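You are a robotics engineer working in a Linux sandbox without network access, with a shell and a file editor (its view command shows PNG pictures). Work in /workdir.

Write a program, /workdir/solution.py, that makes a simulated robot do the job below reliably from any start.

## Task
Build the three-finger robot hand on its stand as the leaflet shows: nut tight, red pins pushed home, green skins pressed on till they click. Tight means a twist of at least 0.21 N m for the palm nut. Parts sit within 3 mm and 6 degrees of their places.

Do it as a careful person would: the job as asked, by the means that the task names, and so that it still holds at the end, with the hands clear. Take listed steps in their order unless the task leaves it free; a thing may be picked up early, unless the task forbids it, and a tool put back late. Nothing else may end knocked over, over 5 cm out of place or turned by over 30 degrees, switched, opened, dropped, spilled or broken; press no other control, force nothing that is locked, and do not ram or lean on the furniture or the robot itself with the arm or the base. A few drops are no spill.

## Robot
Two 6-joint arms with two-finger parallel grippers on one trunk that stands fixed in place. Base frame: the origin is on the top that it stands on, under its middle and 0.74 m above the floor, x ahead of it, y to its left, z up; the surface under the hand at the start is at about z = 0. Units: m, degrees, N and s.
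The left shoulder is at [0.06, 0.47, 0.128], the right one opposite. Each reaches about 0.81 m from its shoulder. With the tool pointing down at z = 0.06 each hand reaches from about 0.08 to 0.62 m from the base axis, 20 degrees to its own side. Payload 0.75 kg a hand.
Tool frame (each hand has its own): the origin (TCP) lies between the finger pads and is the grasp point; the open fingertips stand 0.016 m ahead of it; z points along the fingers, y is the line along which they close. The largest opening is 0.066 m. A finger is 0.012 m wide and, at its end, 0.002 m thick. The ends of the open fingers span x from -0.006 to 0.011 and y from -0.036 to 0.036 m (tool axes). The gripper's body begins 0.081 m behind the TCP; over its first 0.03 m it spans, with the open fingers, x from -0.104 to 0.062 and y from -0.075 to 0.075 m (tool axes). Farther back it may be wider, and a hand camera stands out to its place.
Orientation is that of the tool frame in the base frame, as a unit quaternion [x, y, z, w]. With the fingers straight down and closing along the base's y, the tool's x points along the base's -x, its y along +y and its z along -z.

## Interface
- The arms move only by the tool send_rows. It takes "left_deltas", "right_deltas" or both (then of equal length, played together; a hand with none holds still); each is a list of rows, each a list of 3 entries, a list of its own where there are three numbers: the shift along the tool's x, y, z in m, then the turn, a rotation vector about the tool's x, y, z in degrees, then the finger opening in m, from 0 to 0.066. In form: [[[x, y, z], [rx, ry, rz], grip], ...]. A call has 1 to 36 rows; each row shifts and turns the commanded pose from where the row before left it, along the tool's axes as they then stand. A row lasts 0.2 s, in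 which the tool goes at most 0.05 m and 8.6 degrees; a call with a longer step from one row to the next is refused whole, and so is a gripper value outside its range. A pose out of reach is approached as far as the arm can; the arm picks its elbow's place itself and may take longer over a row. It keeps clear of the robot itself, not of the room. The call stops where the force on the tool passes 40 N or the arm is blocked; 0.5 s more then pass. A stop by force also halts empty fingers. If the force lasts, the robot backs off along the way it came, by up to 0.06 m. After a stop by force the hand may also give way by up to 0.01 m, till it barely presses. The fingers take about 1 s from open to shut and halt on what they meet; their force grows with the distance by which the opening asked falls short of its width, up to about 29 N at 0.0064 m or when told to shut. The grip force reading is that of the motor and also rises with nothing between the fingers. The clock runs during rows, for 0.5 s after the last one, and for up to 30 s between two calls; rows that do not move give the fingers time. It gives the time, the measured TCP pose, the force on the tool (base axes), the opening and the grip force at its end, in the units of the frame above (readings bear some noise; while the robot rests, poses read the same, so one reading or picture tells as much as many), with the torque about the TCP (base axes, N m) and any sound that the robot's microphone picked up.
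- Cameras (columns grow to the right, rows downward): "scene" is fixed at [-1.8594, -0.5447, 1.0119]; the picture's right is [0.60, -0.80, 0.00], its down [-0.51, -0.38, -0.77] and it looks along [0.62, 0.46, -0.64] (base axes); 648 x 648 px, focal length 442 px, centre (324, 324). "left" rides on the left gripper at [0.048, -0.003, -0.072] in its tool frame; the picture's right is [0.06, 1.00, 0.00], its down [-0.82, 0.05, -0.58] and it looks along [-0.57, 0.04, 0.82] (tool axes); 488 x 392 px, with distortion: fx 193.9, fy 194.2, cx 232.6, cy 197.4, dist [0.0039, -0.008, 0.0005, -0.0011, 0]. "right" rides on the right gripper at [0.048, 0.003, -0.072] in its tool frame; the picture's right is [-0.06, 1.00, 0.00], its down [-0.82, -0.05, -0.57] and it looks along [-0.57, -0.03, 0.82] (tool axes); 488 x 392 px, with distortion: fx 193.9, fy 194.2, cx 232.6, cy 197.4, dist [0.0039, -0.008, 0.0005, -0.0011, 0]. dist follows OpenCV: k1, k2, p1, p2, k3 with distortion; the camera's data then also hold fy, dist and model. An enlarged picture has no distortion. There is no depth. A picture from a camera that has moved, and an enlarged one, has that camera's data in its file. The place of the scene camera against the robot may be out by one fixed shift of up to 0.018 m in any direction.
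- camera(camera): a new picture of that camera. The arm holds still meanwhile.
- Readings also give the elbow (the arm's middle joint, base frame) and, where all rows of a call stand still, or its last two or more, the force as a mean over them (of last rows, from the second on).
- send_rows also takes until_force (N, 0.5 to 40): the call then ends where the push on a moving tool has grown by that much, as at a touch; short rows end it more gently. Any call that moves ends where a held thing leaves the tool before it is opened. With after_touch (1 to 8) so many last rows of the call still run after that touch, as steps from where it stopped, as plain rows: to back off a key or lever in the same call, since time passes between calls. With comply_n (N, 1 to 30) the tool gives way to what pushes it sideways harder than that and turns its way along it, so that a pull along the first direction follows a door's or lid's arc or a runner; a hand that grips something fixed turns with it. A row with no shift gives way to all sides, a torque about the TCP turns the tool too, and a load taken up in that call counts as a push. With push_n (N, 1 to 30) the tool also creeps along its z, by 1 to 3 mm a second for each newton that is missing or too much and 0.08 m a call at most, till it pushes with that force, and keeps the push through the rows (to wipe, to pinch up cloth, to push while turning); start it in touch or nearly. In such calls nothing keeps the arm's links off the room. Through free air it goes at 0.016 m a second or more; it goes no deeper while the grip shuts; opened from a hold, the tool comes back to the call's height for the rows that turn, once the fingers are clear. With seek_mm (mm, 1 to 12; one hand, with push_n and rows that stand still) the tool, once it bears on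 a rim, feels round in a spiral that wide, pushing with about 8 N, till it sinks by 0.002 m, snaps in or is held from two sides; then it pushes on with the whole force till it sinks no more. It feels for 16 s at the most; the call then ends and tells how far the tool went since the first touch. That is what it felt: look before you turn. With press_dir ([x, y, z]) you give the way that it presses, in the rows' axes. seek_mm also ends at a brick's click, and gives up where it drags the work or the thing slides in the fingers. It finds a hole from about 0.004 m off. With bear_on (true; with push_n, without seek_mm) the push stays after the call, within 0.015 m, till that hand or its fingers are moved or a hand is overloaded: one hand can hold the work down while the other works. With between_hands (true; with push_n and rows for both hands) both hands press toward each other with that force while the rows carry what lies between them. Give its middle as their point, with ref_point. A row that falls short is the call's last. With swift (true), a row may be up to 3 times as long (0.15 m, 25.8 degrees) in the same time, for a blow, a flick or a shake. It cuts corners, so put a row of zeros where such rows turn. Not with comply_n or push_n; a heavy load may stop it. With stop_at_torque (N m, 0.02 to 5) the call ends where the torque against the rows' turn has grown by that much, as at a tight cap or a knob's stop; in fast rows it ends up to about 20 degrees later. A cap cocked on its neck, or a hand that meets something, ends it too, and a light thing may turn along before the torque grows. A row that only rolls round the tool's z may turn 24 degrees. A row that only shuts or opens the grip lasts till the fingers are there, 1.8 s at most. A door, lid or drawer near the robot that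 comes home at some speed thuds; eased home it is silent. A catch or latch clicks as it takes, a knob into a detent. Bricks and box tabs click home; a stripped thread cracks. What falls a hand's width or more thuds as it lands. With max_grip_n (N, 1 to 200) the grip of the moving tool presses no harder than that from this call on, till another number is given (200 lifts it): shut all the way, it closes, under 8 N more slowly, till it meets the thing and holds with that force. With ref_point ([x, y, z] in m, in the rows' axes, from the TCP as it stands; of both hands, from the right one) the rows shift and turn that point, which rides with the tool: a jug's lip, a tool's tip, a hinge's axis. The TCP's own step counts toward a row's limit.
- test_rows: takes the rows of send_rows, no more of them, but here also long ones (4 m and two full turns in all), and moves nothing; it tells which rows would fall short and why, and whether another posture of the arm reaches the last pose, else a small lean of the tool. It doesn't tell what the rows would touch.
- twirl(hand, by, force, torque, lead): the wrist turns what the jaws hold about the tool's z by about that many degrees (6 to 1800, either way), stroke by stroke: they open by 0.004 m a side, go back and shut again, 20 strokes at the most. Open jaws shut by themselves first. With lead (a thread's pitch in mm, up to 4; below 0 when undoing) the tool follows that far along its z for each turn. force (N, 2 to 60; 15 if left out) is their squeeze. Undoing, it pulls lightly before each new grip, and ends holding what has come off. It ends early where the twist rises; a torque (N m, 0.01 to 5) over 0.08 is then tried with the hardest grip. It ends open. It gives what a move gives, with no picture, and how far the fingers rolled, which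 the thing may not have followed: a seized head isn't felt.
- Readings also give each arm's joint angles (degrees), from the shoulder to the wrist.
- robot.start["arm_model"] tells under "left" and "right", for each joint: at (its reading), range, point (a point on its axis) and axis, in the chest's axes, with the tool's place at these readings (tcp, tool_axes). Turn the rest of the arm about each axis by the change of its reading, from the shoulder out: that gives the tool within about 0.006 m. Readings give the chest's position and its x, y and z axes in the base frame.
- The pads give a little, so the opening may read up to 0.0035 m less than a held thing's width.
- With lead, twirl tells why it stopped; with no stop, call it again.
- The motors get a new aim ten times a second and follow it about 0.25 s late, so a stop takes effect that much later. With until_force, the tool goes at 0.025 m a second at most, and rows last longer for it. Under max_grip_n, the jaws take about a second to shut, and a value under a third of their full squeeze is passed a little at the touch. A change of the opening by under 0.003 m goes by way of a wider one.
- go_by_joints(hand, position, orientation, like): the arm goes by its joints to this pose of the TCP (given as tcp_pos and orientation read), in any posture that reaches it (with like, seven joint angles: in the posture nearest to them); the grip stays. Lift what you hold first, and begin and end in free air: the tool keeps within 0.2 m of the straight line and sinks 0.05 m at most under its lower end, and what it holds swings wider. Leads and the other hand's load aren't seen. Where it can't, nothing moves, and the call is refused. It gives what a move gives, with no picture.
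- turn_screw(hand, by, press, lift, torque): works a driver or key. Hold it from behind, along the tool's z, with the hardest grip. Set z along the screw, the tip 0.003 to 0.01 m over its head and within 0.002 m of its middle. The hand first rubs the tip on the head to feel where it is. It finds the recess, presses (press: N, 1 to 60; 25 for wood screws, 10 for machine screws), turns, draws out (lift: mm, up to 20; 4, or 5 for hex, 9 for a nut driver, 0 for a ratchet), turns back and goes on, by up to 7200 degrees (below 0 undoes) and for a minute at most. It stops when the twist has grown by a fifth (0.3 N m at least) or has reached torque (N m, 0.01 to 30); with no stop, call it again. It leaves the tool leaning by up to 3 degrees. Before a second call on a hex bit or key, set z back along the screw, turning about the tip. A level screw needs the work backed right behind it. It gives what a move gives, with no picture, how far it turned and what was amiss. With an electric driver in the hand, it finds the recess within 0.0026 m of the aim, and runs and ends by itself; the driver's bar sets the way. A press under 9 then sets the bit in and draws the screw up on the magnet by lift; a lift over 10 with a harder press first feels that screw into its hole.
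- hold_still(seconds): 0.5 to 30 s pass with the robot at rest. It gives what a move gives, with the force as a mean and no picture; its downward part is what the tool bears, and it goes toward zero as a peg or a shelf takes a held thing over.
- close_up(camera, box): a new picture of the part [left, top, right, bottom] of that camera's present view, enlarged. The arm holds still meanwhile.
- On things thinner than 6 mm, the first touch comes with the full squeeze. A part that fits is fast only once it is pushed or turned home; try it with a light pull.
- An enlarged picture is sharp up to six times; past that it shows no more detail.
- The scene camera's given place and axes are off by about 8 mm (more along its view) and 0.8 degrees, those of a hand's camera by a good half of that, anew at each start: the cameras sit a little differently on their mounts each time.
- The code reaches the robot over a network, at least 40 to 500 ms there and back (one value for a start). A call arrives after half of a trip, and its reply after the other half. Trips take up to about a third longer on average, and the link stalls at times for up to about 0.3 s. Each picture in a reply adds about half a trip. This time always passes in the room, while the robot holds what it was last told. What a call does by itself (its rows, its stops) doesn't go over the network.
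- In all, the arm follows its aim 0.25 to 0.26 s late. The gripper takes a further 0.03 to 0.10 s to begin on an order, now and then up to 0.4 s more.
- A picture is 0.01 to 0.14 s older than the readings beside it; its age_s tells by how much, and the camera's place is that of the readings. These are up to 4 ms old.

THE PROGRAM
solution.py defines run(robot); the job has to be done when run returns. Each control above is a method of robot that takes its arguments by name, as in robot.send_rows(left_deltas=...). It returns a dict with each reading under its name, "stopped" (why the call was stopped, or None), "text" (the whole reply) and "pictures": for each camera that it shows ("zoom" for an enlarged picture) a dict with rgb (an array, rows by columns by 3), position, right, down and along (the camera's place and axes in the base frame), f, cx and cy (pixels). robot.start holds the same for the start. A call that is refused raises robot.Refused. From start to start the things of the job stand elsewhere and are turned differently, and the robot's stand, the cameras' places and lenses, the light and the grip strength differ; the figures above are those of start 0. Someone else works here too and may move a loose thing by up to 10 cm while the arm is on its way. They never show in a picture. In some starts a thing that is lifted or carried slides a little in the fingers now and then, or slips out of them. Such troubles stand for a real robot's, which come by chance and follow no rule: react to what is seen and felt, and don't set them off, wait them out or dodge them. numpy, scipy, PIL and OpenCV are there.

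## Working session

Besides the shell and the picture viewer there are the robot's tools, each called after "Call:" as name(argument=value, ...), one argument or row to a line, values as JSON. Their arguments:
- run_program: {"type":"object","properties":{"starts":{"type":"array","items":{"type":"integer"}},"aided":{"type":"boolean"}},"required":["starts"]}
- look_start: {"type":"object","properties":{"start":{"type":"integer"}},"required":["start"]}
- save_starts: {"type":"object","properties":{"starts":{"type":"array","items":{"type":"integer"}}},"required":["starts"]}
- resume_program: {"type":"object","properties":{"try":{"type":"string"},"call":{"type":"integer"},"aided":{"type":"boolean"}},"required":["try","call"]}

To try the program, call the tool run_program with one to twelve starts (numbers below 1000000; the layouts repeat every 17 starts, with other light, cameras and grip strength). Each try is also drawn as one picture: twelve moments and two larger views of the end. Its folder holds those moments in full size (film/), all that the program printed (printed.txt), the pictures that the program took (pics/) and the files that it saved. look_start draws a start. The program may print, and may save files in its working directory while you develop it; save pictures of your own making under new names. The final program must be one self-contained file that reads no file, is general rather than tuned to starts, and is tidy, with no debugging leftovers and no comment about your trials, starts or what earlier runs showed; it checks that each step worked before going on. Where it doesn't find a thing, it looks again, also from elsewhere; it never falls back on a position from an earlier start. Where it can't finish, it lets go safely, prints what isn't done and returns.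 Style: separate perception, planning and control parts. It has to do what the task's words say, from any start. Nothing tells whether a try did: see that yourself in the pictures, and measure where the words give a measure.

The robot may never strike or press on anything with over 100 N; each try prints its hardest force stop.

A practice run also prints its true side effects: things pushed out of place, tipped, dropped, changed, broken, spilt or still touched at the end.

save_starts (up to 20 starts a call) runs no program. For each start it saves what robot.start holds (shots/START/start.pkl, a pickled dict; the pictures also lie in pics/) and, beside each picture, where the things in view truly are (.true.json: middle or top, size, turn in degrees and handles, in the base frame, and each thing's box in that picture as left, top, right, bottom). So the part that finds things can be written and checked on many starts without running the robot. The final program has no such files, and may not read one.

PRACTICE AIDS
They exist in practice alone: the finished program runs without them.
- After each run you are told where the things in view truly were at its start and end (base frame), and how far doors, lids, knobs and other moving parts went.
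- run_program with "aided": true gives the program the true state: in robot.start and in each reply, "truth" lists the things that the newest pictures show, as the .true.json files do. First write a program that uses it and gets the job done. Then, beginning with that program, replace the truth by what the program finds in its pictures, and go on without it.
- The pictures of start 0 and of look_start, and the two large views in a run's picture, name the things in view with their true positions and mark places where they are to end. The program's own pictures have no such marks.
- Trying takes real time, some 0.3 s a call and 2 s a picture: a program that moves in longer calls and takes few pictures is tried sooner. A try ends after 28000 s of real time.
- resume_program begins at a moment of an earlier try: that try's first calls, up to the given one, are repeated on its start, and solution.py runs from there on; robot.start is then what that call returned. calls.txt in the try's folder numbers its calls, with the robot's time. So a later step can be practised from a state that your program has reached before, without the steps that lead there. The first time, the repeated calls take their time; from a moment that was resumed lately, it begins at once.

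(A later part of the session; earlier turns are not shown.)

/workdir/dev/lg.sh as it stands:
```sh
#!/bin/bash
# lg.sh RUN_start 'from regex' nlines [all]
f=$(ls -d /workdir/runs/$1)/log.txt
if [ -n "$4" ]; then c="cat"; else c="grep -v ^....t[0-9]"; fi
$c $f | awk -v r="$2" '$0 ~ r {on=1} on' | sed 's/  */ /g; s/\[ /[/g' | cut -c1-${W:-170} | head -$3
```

View /tmp/m.png

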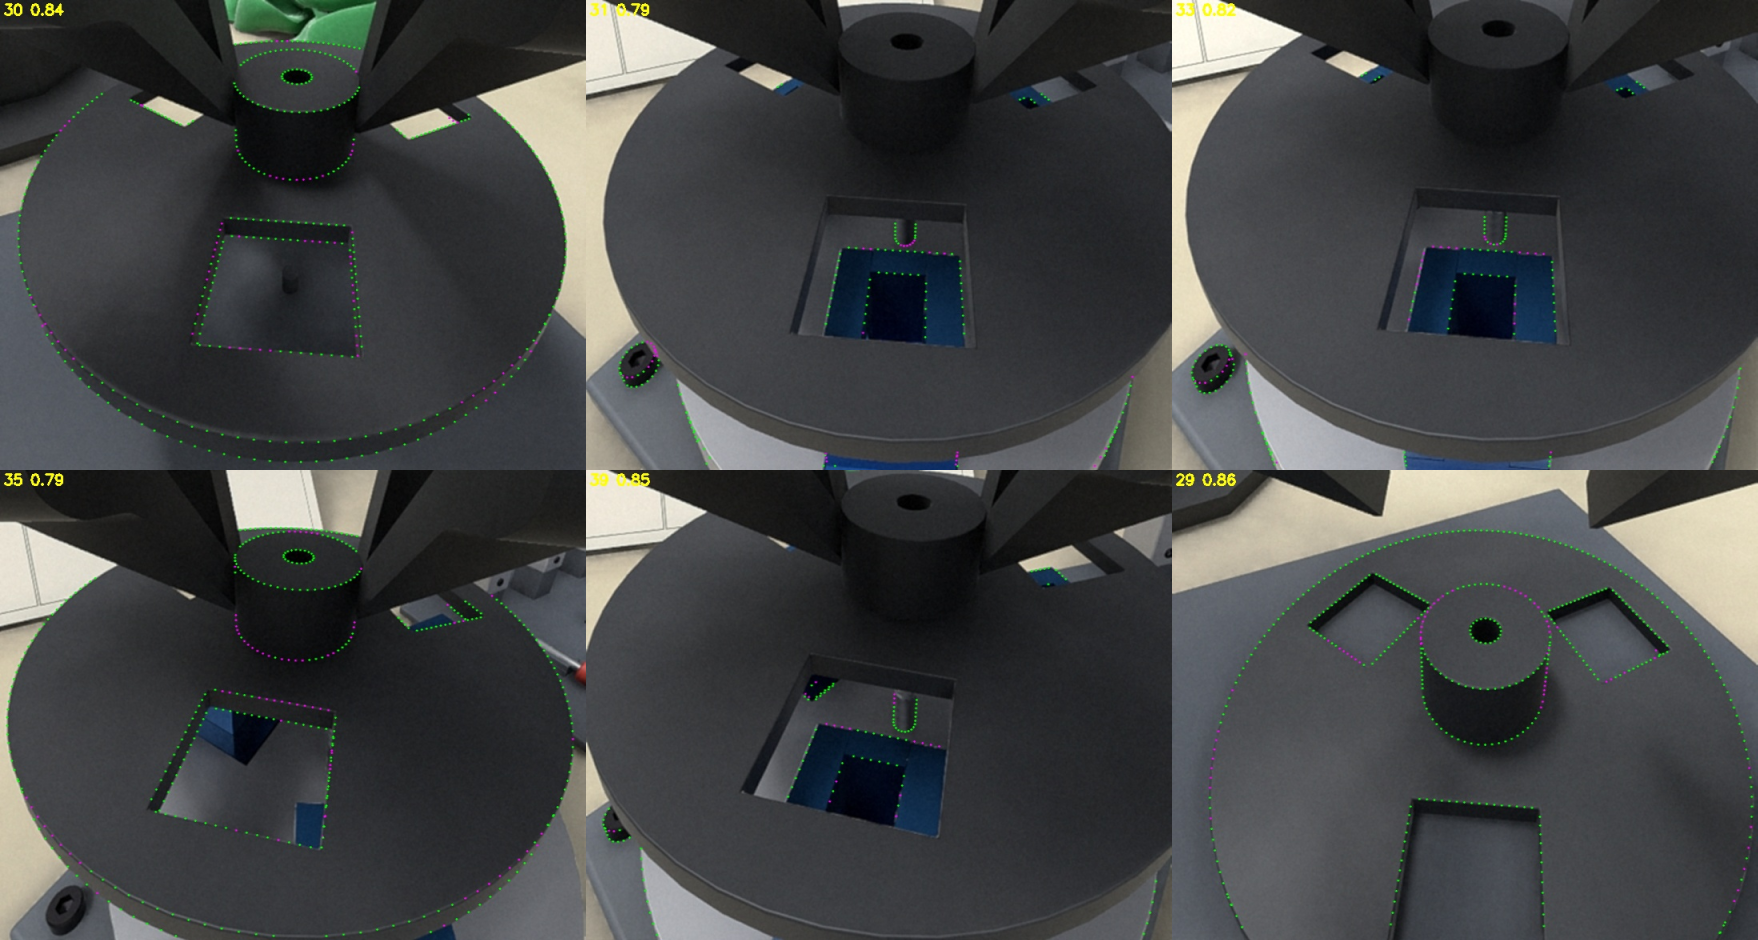

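```bash
cd /workdir && for s in 8 7 16; do echo == $s; dev/lg.sh 023_start$s "PART cover" 200 all | grep -v EXTRA | awk '/AIMED/{on=1} on' | cut -c1-130 | head -14; done; for s in 016_start1 016_start2; do echo == $s;  tac runs/$s/log.txt | grep -B8 -m1 "AIMED \[.* 3[3-9]\.[0-9]* " | tac | sed 's/  */ /g' | cut -c1-150; done
```

```text
== 8
AIMED [-0.43 -0.15 35.76 0.1 0.08 -0.02] lean 20 room 4.0 strain 0.0 stand [156.1 -12.73] 6.0
 t196 l rows 9 at [165.09 -12.78 109.16] lead [0.16 0.82 1.08 -0.47 -0.83 -0.19] F [3.5 -5.4 14.7] gap 29.3 
 t205 l rows 3 at [167.23 -11.57 100.81] lead [0. 0. 0. 0. 0. 0.] F [-1.2 1.1 0. ] gap 30.2 {'push_n': 10, 'seek_mm': 3, 'press_di
SEEK stopped in row 3 (left hand): it sank and bears again, or is held from two sides; the commanded pose is now the measured one
ENTER [2.05 -1.64 22.59 -2.17 0.68 2.47]
 t208 l rows 10 at [167.24 -12.67 100.25] lead [0.57 3.07 0.08 -0.5 -0.47 -1.14] F [1.1 9.8 21.5] gap 30.2 
 t210 l rows 6 at [167.07 -12.79 99.95] lead [0.41 1.79 0.47 -0.42 0.04 -0.6 ] F [0. 4.9 10.3] gap 30.2 
 t211 l rows 6 at [166.87 -12.89 99.42] lead [0.39 2.54 1.3 -0.57 -0.08 -0.73] F [4.4 -3.1 22.3] gap 30.2 
 t213 l rows 6 at [164.91 -11.3 82.16] lead [0.18 1.44 0.9 -0.59 0.74 -0.1 ] F [3.9 -12.6 7. ] gap 29.3 
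TROUBLE in press it sticks short of its seat
 t217 l rows 15 at [166.4 -10.5 113.34] lead [0.11 -0.62 -0.29 0.22 0.21 0.28] F [3.2 -6.3 -1. ] gap 29.3 
TROUBLE in fit it sticks short of its seat
PART cover 3 held t217 call 105
 sight v031 x1.6 score 0.53 n 523 off [-0. -0.2 1.55 0.27 1.71 0.6 ]
== 7
AIMED [0.03 -0.21 36.3 -0.14 0.01 0.05] lean 30 room 4.5 strain 0.0 stand [224.55 -19.86] -26.0
 t221 l rows 9 at [223.84 -15.18 111.23] lead [0. 1.12 0.74 -0.1 -0.49 0.07] F [0.6 2.9 10.8] gap 29.0 
 t233 l rows 3 at [224.86 -17.07 104.49] lead [0. 0. 0. 0. 0. 0.] F [-1.9 4.9 3. ] gap 29.0 {'push_n': 10, 'seek_mm': 3, 'press_di
SEEK stopped in row 3 (left hand): it sank and bears again, or is held from two sides; the commanded pose is now the measured one
ENTER [-3.77 -1.1 24.59 -1.07 1.94 0.07]
 t236 l rows 11 at [224.98 -17.67 103.23] lead [-0.05 3.06 0.72 -0.34 -0.09 0.01] F [-4.2 11. 19.1] gap 29.0 
 t238 l rows 7 at [224.84 -17.52 103.56] lead [-0.08 1.66 0.41 -0.28 1.58 0.12] F [-0.1 -2.1 7.1] gap 29.0 
 t240 l rows 6 at [224.67 -16.98 103.29] lead [-0.07 2.31 1.77 -0.74 2.23 0.42] F [3. -17.3 13.8] gap 29.0 
 t242 l rows 6 at [223.99 -9.8 84.45] lead [0.34 1.25 1.59 -0.89 1.7 0.84] F [8.1 -20.5 10.5] gap 29.0 
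TROUBLE in press it sticks short of its seat
 t246 l rows 14 at [224.2 -11.55 110.94] lead [0.14 -1.13 0.04 0.15 -0.82 0.16] F [0.5 -0.3 -3.6] gap 29.0 
TROUBLE in fit it sticks short of its seat
PART cover 3 held t246 call 109
 sight v031 x1.6 score 0.87 n 357 off [-0.4 -0.21 1.69 -0.94 1.82 1.23]
== 16
AIMED [-0.64 0.23 35.32 0.11 0.02 -0.19] lean 19 room 3.9 strain 0.0 stand [194.15 -23.23] 21.4
 t216 l rows 8 at [199.49 -20.9 108.22] lead [0.05 1.39 0.63 -0.32 -0.66 -0.07] F [1.6 -2.1 8.7] gap 29.3 
 t229 l rows 3 at [201.25 -16.95 100.59] lead [0. 0. 0. 0. 0. 0.] F [0.5 -0.1 1.1] gap 29.8 {'push_n': 10, 'seek_mm': 3, 'press_di
SEEK stopped in row 3 (left hand): it sank and bears again, or is held from two sides; the commanded pose is now the measured one
ENTER [2.5 1.48 24.14 -2.15 0.95 0.76]
 t232 l rows 11 at [199.89 -19.76 75.99] lead [0.14 1.11 -0.6 -0.19 0.2 -0.11] F [-2.4 7.5 0.7] gap 29.3 
 t234 l rows 6 at [199.41 -20.45 73.32] lead [-0.13 1.34 0.28 -0.41 -0.13 -0.49] F [-1.4 2.3 9.5] gap 29.3 
PRESS [-0.6 0.35 -3.23 0.43 0.04 0.23] []
 t236 l rows 4 at [199.4 -20.15 73.42] lead [0.01 0.08 -0.11 -0. 0.05 -0.09] F [-3.3 6.1 -1.4] gap 29.3 
 t237 l rows 1 at [199.72 -20.06 73.34] lead [-0.04 0.04 -0.01 0.27 -0.03 -0.24] F [0.9 0.7 0.9] gap 38.4 
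 t240 l rows 11 at [208.23 -15.46 111.09] lead [-0.03 -0.5 -0.22 0.1 0.05 -0.17] F [-2.1 2. -2.6] gap 38.4 
PART cover 3 placed t240 call 112
 sight v033 x2.1 score 0.61 n 801 off [-1.42 0.48 0.77 0.26 0.92 -0.16]
 sight v034 x2.1 score 0.95 n 227 off [-0.18 0.36 0.04 0.18 0.7 -0.53]
== 016_start1
AIMED [-0.53 0.17 35.23 0.05 -0.03 -0.08]
 t225 l rows 8 at [154.01 -60.36 110.89] lead [ 0.06 1.4 0.77 -0.03 -0.47 -0. ] F [ 1.2 -5.3 7.3] gap 29.3 
 t229 l rows 3 at [154.24 -60.42 80. ] lead [0. 0. 0. 0. 0. 0.] F [0.2 1.4 3.2] gap 29.3 {'push_n': 10, 'seek_mm': 3, 'press_dir': [0.1764823373849646
ENTER True [ 0.83 1.13 -0.35 0.43 -0.86 0.13] [0.2 1.4 3.2]
 t231 l rows 4 at [154.2 -60.54 79.8 ] lead [ 0.2 1.21 -0.09 0.03 -0.04 -0.16] F [-1.9 16.1 2.3] gap 29.3 
PRESS True [ 0.59 0.94 -0.55 0.09 -0.17 0.17] [-1.9 16.1 2.3]
 t232 l rows 4 at [154.1 -60.54 79.7 ] lead [-0.01 -0. -0.02 0. 0.02 -0.01] F [ 1.9 -10.8 6. ] gap 29.3 
 t235 l rows 1 at [154.19 -61.02 81.5 ] lead [-0.03 0.06 0.22 0.05 -0.17 0.04] F [-0.1 -4. 5.2] gap 35.4 
 t238 l rows 11 at [156.33 -56.24 122.07] lead [ 0.16 -0.59 0.28 -0.17 -0.17 0.28] F [ 1.5 -9.6 2. ] gap 39.3 
== 016_start2
AIMED [-0.27 0.06 36.02 -0.02 0.23 0.08]
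 t304 l rows 9 at [202.44 -34.57 105.87] lead [ 0.09 1.14 0.99 -0.15 -0.55 0.42] F [ 1.4 -1.9 3.2] gap 27.9 
ENTER True [ 0.05 0.35 25.29 -0.17 0.16 -0.12] [ 1.4 -1.9 3.2]
 t307 l rows 12 at [201.96 -34.97 80.19] lead [ 0.08 1.57 1.06 -0.08 -0.68 0.16] F [-0.1 -4.1 15.7] gap 27.9 
PRESS True [ 0.7 0.13 -0.4 0.07 -0.19 0.01] [-0.1 -4.1 15.7]
 t309 l rows 4 at [202.06 -34.87 80.39] lead [ 0.01 0.03 -0. -0. -0.02 0.02] F [-1.8 4.9 -2.8] gap 27.9 
 t310 l rows 1 at [202.66 -35.16 81.27] lead [ 0.1 0.05 0.12 -0.09 -0.07 0.13] F [-1.5 3.7 -1.1] gap 37.5 
 t313 l rows 11 at [199.81 -32.96 129.73] lead [ 0.09 0.2 0.37 0.02 -0.04 0.09] F [ 1.4 -7.1 2.6] gap 38.1 
 sight v035 x2.1 score 0.79 n 947 off [ 0.76 -1.34 -0.27 -0.69 -0.37 0.08] sd [0.08 0.08 0.07 0.07 0.07 0.05]
```

```bash
cd /workdir && wc -l src/*.py dev/*.py
```

```text
   232 src/a_geometry.py
   166 src/b_parts.py
   199 src/c_vision.py
   112 src/d_eye.py
   143 src/d_plan.py
   249 src/e_control.py
   410 src/f_job.py
    61 dev/ba.py
    62 dev/base.py
   155 dev/devtools.py
    57 dev/exp.py
    31 dev/exp2.py
    57 dev/exp_put.py
    26 dev/kin.py
    47 dev/lib.py
    15 dev/mont.py
    32 dev/plantest.py
    23 dev/probe.py
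     4 dev/sub.py
    26 dev/tune.py
    13 dev/v.py
  2120 total
```

```bash
cd /workdir && cat src/f_job.py
```

```text
# ======================================================================================
# Control: what one hand does with the parts
# ======================================================================================

TIGHT = 0.21        # N m
PITCH = 1.0         # of the stud's thread
WRIST_DRAG = 0.06   # N m of the twist that is read go into the wrist's own friction
SEEN = 0.58         # the share of a part's edges that has to be found
SEEN_WHOLE = 0.5    # the same for a kit or the stand, whose parts have some play


def assembly(base, placed):
    shape = Shape().add(base)
    for other, pose in placed:
        shape.add(other, pose)
    return shape


class Hand:
    """One arm with its camera, the kit in front of it and its own idea of where things are."""

    def __init__(self, robot, side, board, parts, everything):
        self.arm = Arm(robot, side)
        self.eye = Eye(robot, self.arm)
        self.board, self.parts, self.everything = board, parts, everything
        self.sense = 1 if side == "left" else -1
        self.kit = self.stand = None
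        self.part = self.held = None

    def kit_shape(self, without=None):
        return assembly(self.board, [(p.kind.shape, p.slot) for p in self.parts if p.state == "kit" and p is not without])

    def stand_shape(self):
        return assembly(STAND, [(p.kind.shape, p.seat) for p in self.everything if p.state == "built"])

    def built(self):
        return Shape().add(self.stand_shape(), self.stand)

    def skyline(self):
        """The height of what stands on the bench."""
        return max([84.0] + [p.seat[2, 3] + p.kind.top + p.kind.plunge * (p.state == "placed")
                             for p in self.everything if p.state in ("placed", "built")])

    def blockers(self):
        found = [self.eye.fingers()]
        if self.part:
            found.append((self.part.kind.shape, inverse(self.eye.mount) @ self.held))
        return found

    def travel(self, tool):
        below = TIPS + 5
        if self.part:
            below = max(below, carry(self.held, self.part.kind.shape.corners())[:, 2].max() + 5)
        self.arm.travel(tool, self.skyline() + below + 12)

    def retire(self):
        """Takes the hand out of the way, to its own side."""
        self.travel(shift(220, 330 * self.sense, 260) @ pointing_down(-40 * self.sense))

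    # ---- looking ----

    def register(self, fit, anew):
        calibration = self.arm.calibration
        if anew or not calibration.learn(self.arm.joints, self.eye.mount, fit):
            calibration.adopt(self.eye.pose @ fit.pose)
            if not calibration.learn(self.arm.joints, self.eye.mount, fit):
                return None
        return calibration.landmark()

    def survey(self, shape, middle, turns):
        """Searches the bench round a place for a landmark, from one viewpoint after another."""
        for aside, reach in ((45, 100), (0, 130), (80, 130), (20, 180)):
            self.travel(viewpoint(self.arm, np.array([*middle, 30]), 230 + reach, aside * self.sense))
            fit = self.eye.search(shape, [shift(*middle) @ spin(z=turn) for turn in turns], reach, self.blockers())
            pose = self.register(fit, True) if fit.score > SEEN_WHOLE and fit.count > 200 else None
            if pose is not None:
                return pose
        raise Trouble("a kit or the stand is not to be seen")

    def follow(self, shape, pose, anew, reach=12.0):
        """Looks at a landmark from where the hand is; gives its pose, or None if it is not there."""
        fit = self.eye.sight(shape, inverse(self.eye.pose) @ pose, (8, 8, 5, 2, 2, 4), self.blockers(), reach)
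        return self.register(fit, anew) if fit.score > SEEN_WHOLE and fit.count > 60 else None

    def find_kit(self):
        """Finds the kit and, by looking at it from several sides, how the joints' readings are out."""
        shape = self.kit_shape()
        around = shift(120, 240 * self.sense) @ spin(z=-90) if self.kit is None else self.kit
        self.kit = self.survey(shape, around[:2, 3], heading(around) + np.arange(-30, 31, 6))
        for distance, aside in ((240, -10), (220, 110)):
            self.travel(viewpoint(self.arm, carry(self.kit, (0, 20, 20)), distance, aside * self.sense))
            seen = self.follow(shape, self.kit, False, reach=20)
            self.kit = self.kit if seen is None else seen

    def find_stand(self, around):
        self.stand = self.survey(self.stand_shape(), around[:2, 3], heading(around) + np.arange(-56, 57, 8))

    def see_stand(self, anew, reach=12.0):
        """Looks at the stand from where the hand is, or else searches for it."""
        seen = self.follow(self.stand_shape(), self.stand, anew, reach)
        if seen is None:
            if self.part and self.part.kind is COVER:
                self.put_back()
            self.find_stand(self.stand)
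            raise Trouble("the stand had to be found anew")
        self.stand = seen

    def holds_part(self):
        return self.part is not None and self.arm.gap > 0.4 * self.part.kind.width

    def look_at_held(self):
        """Measures how the part sits in the fingers, in which it may have slid or swung."""
        back, shape, fingers = inverse(self.eye.mount), self.part.kind.shape, [self.eye.fingers()]
        pads, pose = back @ shift(PAD, 0, TIPS - 4), back @ self.held
        fit = self.eye.sight(shape, pose, (0.8, 0.5, 0.8, 1, 1.5, 1), fingers, 5, pads)
        change = np.abs(offset_of(inverse(pads) @ fit.pose @ inverse(pose) @ pads))
        if fit.score < 0.75 or (change > (1.5, 1.5, 1.5, 3, 3, 3)).any():
            swung = [pads @ spin(y=angle) @ inverse(pads) @ pose for angle in (-30, -20, -10, 10, 20, 30)]
            loose = self.eye.sight(shape, pose, (5, 0.5, 5, 1.5, 15, 1.5), fingers, 12, pads, swung)
            fit = loose if loose.score > fit.score else fit
        if fit.score < SEEN:
            raise Trouble("it is not to be seen in the fingers")
        self.held = self.eye.mount @ fit.pose

    # ---- fetching ----

    def take_hold(self, part, resting, scenery):
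        """Grips a part that is expected in this pose, amid other things; tells whether it was there."""
        arm, kind = self.arm, part.kind
        grasp, width = choose_grasp(arm, kind, resting, self.stand @ part.seat, self.built(), self.skyline())
        arm.opening = min(width + SPARE, OPEN)
        self.travel(raised(resting @ grasp, 45))
        back = inverse(self.eye.pose)
        leeway = (6, 0.7, 6, 0.3, 2, 0.3) if kind is PIN else (6, 6, 0.7, 0.3, 0.3, 3 if kind.turns else 0.01)
        fit = self.eye.sight(kind.shape, back @ resting, leeway, [self.eye.fingers(), (scenery, back)], 10)
        if fit.score < SEEN:
            return False
        resting = self.eye.pose @ fit.pose
        tool = resting @ grasp
        arm.move(raised(tool, 14), tool, speed=40)
        arm.settle(tool, (PAD, 0, TIPS), (0, 0, 1), 1.0)
        self.held = inverse(arm.pose) @ resting
        self.held[1, 3] = inverse(grasp)[1, 3]
        arm.grip(0)
        if not width - 4 < arm.gap < width + 2:
            arm.grip(width + SPARE)
            raise Trouble("the fingers did not close on it")
        self.part, part.state = part, "held"
        return True

    def fetch(self, part):
        arm = self.arm
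        if not self.take_hold(part, self.kit @ part.slot, Shape().add(self.kit_shape(without=part), self.kit)):
            part.state = "lost"
            raise Trouble("it is not in its place")
        arm.move(raised(arm.pose, 30), speed=30, free=False)
        arm.move(raised(arm.pose, 25))

    def look_for(self, part):
        self.find_kit()
        part.state = "kit"

    def put_back(self):
        """Sets the held part down where it came from."""
        part = self.part
        slot = best_seating(self.arm, part.kind, self.kit @ part.slot, self.held, self.built(), 0)[1]
        tool = slot @ inverse(self.held)
        self.travel(raised(tool, 40))
        self.arm.move(raised(tool, -1), speed=20, free=False)
        self.let_go(part, "kit")
        self.withdraw()

    # ---- fitting ----

    def misfit(self, seat):
        """The held part's offset from its seat, in the seat's frame."""
        return offset_of(inverse(seat) @ self.arm.pose @ self.held)

    def tool_over(self, seat, gap):
        return seat @ shift(z=gap) @ inverse(self.held)

    def push_to(self, seat, gap, speed=10.0):
        self.arm.move(self.tool_over(seat, gap), speed=speed, free=False, ease=False)
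        return self.misfit(seat)[2]

    def aim(self, part):
        """Brings the held part to just short of its first touch, by what the camera sees; gives its seat."""
        arm, kind = self.arm, part.kind
        self.look_at_held()
        cost, seat = best_seating(arm, kind, self.stand @ part.seat, self.held, self.built(), self.skyline())
        if cost >= 100:
            self.put_back()
            raise Trouble("its seat is out of reach with this grasp")
        turn = inverse(self.stand) @ seat
        self.travel(hovering(kind, seat, self.skyline()) @ inverse(self.held))
        self.see_stand(True)
        self.look_at_held()
        arm.move(self.tool_over(self.stand @ turn, kind.plunge + 9), speed=50)
        self.see_stand(False, reach=5)
        seat = self.stand @ turn
        arm.move(self.tool_over(seat, kind.plunge + 3), speed=30)
        arm.settle(self.tool_over(seat, kind.plunge + 3), carry(self.held, (0, 0, kind.foot)), seat[:3, 2], 0.4)
        return seat

    def enter(self, part, seat):
        """Starts the part into its seat. On a rim it feels for the way, but not sideways, which would shove the stand."""
        plunge = part.kind.plunge
        if self.push_to(seat, plunge - 7, speed=8) > plunge - 2.5 and part.kind is not PIN:
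            self.arm.seek(-seat[:3, 2], 10, 3)
        if self.misfit(seat)[2] > plunge - 2.5:
            raise Trouble("it does not go in")

    def press(self, part, seat):
        """Presses the held part on, harder and harder, till it is there."""
        short = PIN_SHORT * (part.kind is PIN)
        forces = {PIN: (1, 2.5, 4), SKIN: (5, 9, 13, 17, 22, 28)}.get(part.kind, (6, 12, 16))
        gap = self.push_to(seat, short, speed=15)
        for force in forces:
            self.arm.press(self.tool_over(seat, max(gap - 5, short - 1)), self.held[:3, 3], -force * seat[:3, 2])
            gap = self.misfit(seat)[2]
            part.fast = part.kind is SKIN and "snap" in " ".join(self.arm.heard)
            if part.fast or (gap < short + 1.2 and part.kind is not SKIN):
                break
        if gap > short + 2.5 and not part.fast:
            raise Trouble("it sticks short of its seat")

    def fit(self, part):
        seat = self.aim(part)
        self.arm.heard.clear()
        try:
            self.enter(part, seat)
            if part.kind is not NUT:
                self.press(part, seat)
        except Trouble:
            self.arm.move(self.arm.pose, self.tool_over(seat, part.kind.plunge + 9), speed=20, free=False)
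            raise
        gap = self.misfit(seat)[2]
        if part.kind is NUT:
            self.screw_down(part, gap)
        else:
            self.let_go(part, "placed")
        if part.kind is PIN:
            self.push_pin(part, gap, 3.5)
        self.withdraw()

    def let_go(self, part, state):
        arm = self.arm
        arm.move(arm.pose, free=False)
        arm.grip(arm.gap + 9)
        part.state, part.tool, self.part = state, inverse(self.stand) @ arm.pose, None

    def withdraw(self):
        arm = self.arm
        arm.move(arm.pose @ shift(z=-30), raised(arm.pose @ shift(z=-30), 15), speed=40)

    def push_pin(self, part, gap, firm):
        """Pushes a pin that sticks out by this much home with the shut fingertips, with this force at least."""
        arm, seat, tool = self.arm, self.stand @ part.seat, self.stand @ part.tool
        axis = seat[:3, 2]
        edge = np.array([PAD - 5 * np.sign(tool[:3, 0] @ axis), 0, TIPS - 3])
        tool[:3, 3] += carry(seat, (0, 0, PIN.top)) - carry(tool, edge)

        def behind(distance):
            return shift(*axis * distance) @ tool

        if arm.pose[2, 3] > tool[2, 3] + 15:
            self.travel(raised(behind(gap + 6), 40))
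        arm.move(behind(gap + 6), speed=30)
        arm.grip(0.5)
        arm.settle(behind(gap + 5), edge, axis, 1.0)
        for force in (2, 3.5, 5, 7, 9):
            arm.press(behind(max(gap - 8, -1)), edge, -force * axis)
            gap = (carry(arm.pose, edge) - carry(tool, edge)) @ axis
            if force >= firm and gap < 1.8:
                break
        arm.move(behind(10), speed=30, free=False)
        arm.opening, part.fast = 30, True

    # ---- checking ----

    def inspect(self, part):
        """The pose of a part on or near its seat, seen from where the hand is or else from farther off; or None."""
        kind = part.kind
        leeway = (0.4, 0.4, 5, 1, 1, 0.01) if kind is PIN else (1, 1, 5, 2, 2, 2 if kind.turns else 0.01)
        for aside in (None, 0, 60, -60):
            if aside is not None:
                self.travel(viewpoint(self.arm, (self.stand @ part.seat)[:3, 3], 230, aside))
            self.see_stand(True)
            back = inverse(self.eye.pose)
            seat = back @ self.stand @ part.seat
            proud = [seat @ shift(z=kind.plunge * share) for share in (0.3, 0.6)]
            fit = self.eye.sight(kind.shape, seat, leeway, [self.eye.fingers(), (self.built(), back)], 6, guesses=proud)
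            if fit.score > SEEN and fit.count > 20:
                return self.eye.pose @ fit.pose
        return None

    def finish(self, part):
        """Checks a part that was let go of on its seat, and does what is still wanting."""
        kind, pose = part.kind, self.inspect(part)
        if pose is None:
            part.state = "lost"
            raise Trouble("it is not on its seat")
        offset = inverse(self.stand @ part.seat) @ pose
        seated = np.linalg.norm(carry(offset, (0, 0, kind.top / 2)) - (0, 0, kind.top / 2)) < 2.2 and lean(offset) < 4.5
        if kind is SKIN and part.fast or seated and (part.fast or kind not in (NUT, PIN)):
            part.state = "built"
            return
        if kind is PIN:
            self.push_pin(part, offset[2, 3], 5)
        elif self.take_hold(part, pose, self.built()):
            if kind is NUT:
                self.screw_down(part, offset[2, 3])
            else:
                self.arm.move(raised(self.arm.pose, kind.plunge + 10), speed=20, free=False)
                raise Trouble("it was not seated")
        self.withdraw()
        raise Trouble("it was not home")

    # ---- the nut ----

    def regrip_nut(self, seat, height):
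        """Turns the open hand back and grips the nut again; gives its height over its seat."""
        arm = self.arm
        arm.roll(stroke_ends(arm)[0], 24, rest=3)
        fit = self.eye.sight(NUT.shape, inverse(self.eye.pose) @ raised(seat, height), (1.5, 1.5, 1, 0.3, 0.3, 0.01),
                             [self.eye.fingers()], 4)
        if fit.score < SEEN:
            raise Trouble("it is not on the stud")
        nut, tool = self.eye.pose @ fit.pose, arm.pose
        tool[:3, 3] = carry(nut, (0, 0, NUT.tips + 1 + TIPS))
        arm.move(tool)
        arm.settle(tool, (0, 0, TIPS), (0, 0, 1), 0.6)
        arm.grip(0)
        return (inverse(seat) @ nut)[2, 3]

    def tighten(self):
        """Turns on in small steps till the twist is there or the fingers slip; gives the greatest twist."""
        twists = [0.0, 0.0]
        for _ in range(min(20, stroke_ends(self.arm)[1] // 2)):
            self.arm.roll(2.5, 1.25, rest=3)
            twists.append(-self.arm.twist - WRIST_DRAG)
            if np.mean(twists[-3:]) > 1.35 * TIGHT:
                break
        return np.convolve(twists + [0.0], np.ones(3) / 3, "valid").max()

    def screw_down(self, part, height):
        """Runs the held nut down the stud, stroke by stroke, tightens it and lets go."""
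        arm, seat = self.arm, self.stand @ part.seat
        for _ in range(20):
            arm.move(raised(arm.pose, -1.5 if height > 4.5 else 0), free=False)
            before = arm.joints[5]
            ran = arm.roll(max(stroke_ends(arm)[1], 5), 12 if height > 1.5 else 4, stop_at_torque=0.15)
            height -= abs(arm.joints[5] - before) / 360 * PITCH
            part.fast = not ran and height < 1.5 and self.tighten() > 1.15 * TIGHT
            self.let_go(part, "placed")
            if part.fast:
                return
            height = self.regrip_nut(seat, height)
        arm.grip(arm.gap + 9)
        raise Trouble("it does not get tight")


# ======================================================================================
# The job
# ======================================================================================

def install(hand, part):
    """Takes one part from the kit to its seat, going back a step wherever one does not work."""
    steps = {"kit": hand.fetch, "held": hand.fit, "placed": hand.finish, "lost": hand.look_for}
    troubles = 0
    while part.state != "built":
        try:
            steps[part.state](part)
        except Trouble as trouble:
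            print(f"{part.kind.name}: {trouble}")
            troubles += 1
            if hand.part and not hand.holds_part():
                part.state, hand.part = "lost", None
            if troubles > 8:
                raise


def leave(hand):
    """Lets go of whatever the hand holds, safely, and takes it out of the way."""
    for step in [hand.put_back] * bool(hand.part) + [hand.retire]:
        try:
            step()
        except Trouble as trouble:
            print(f"{hand.arm.side} hand: {trouble}")


def run(robot):
    palm, digits = leaflet()
    parts, stand = palm + digits, shift(175, -35)
    for side, board, share in (("left", make_knuckle_kit(), palm), ("right", make_finger_kit(), digits)):
        hand = Hand(robot, side, board, share, parts)
        try:
            hand.find_kit()
            hand.find_stand(stand)
            for part in share:
                install(hand, part)
            stand = hand.stand
        except Trouble as trouble:
            print(f"Giving up ({trouble}). Not done:", ", ".join(p.kind.name for p in parts if p.state != "built"))
            return
        finally:
            leave(hand)
    print("The hand is built.")
```

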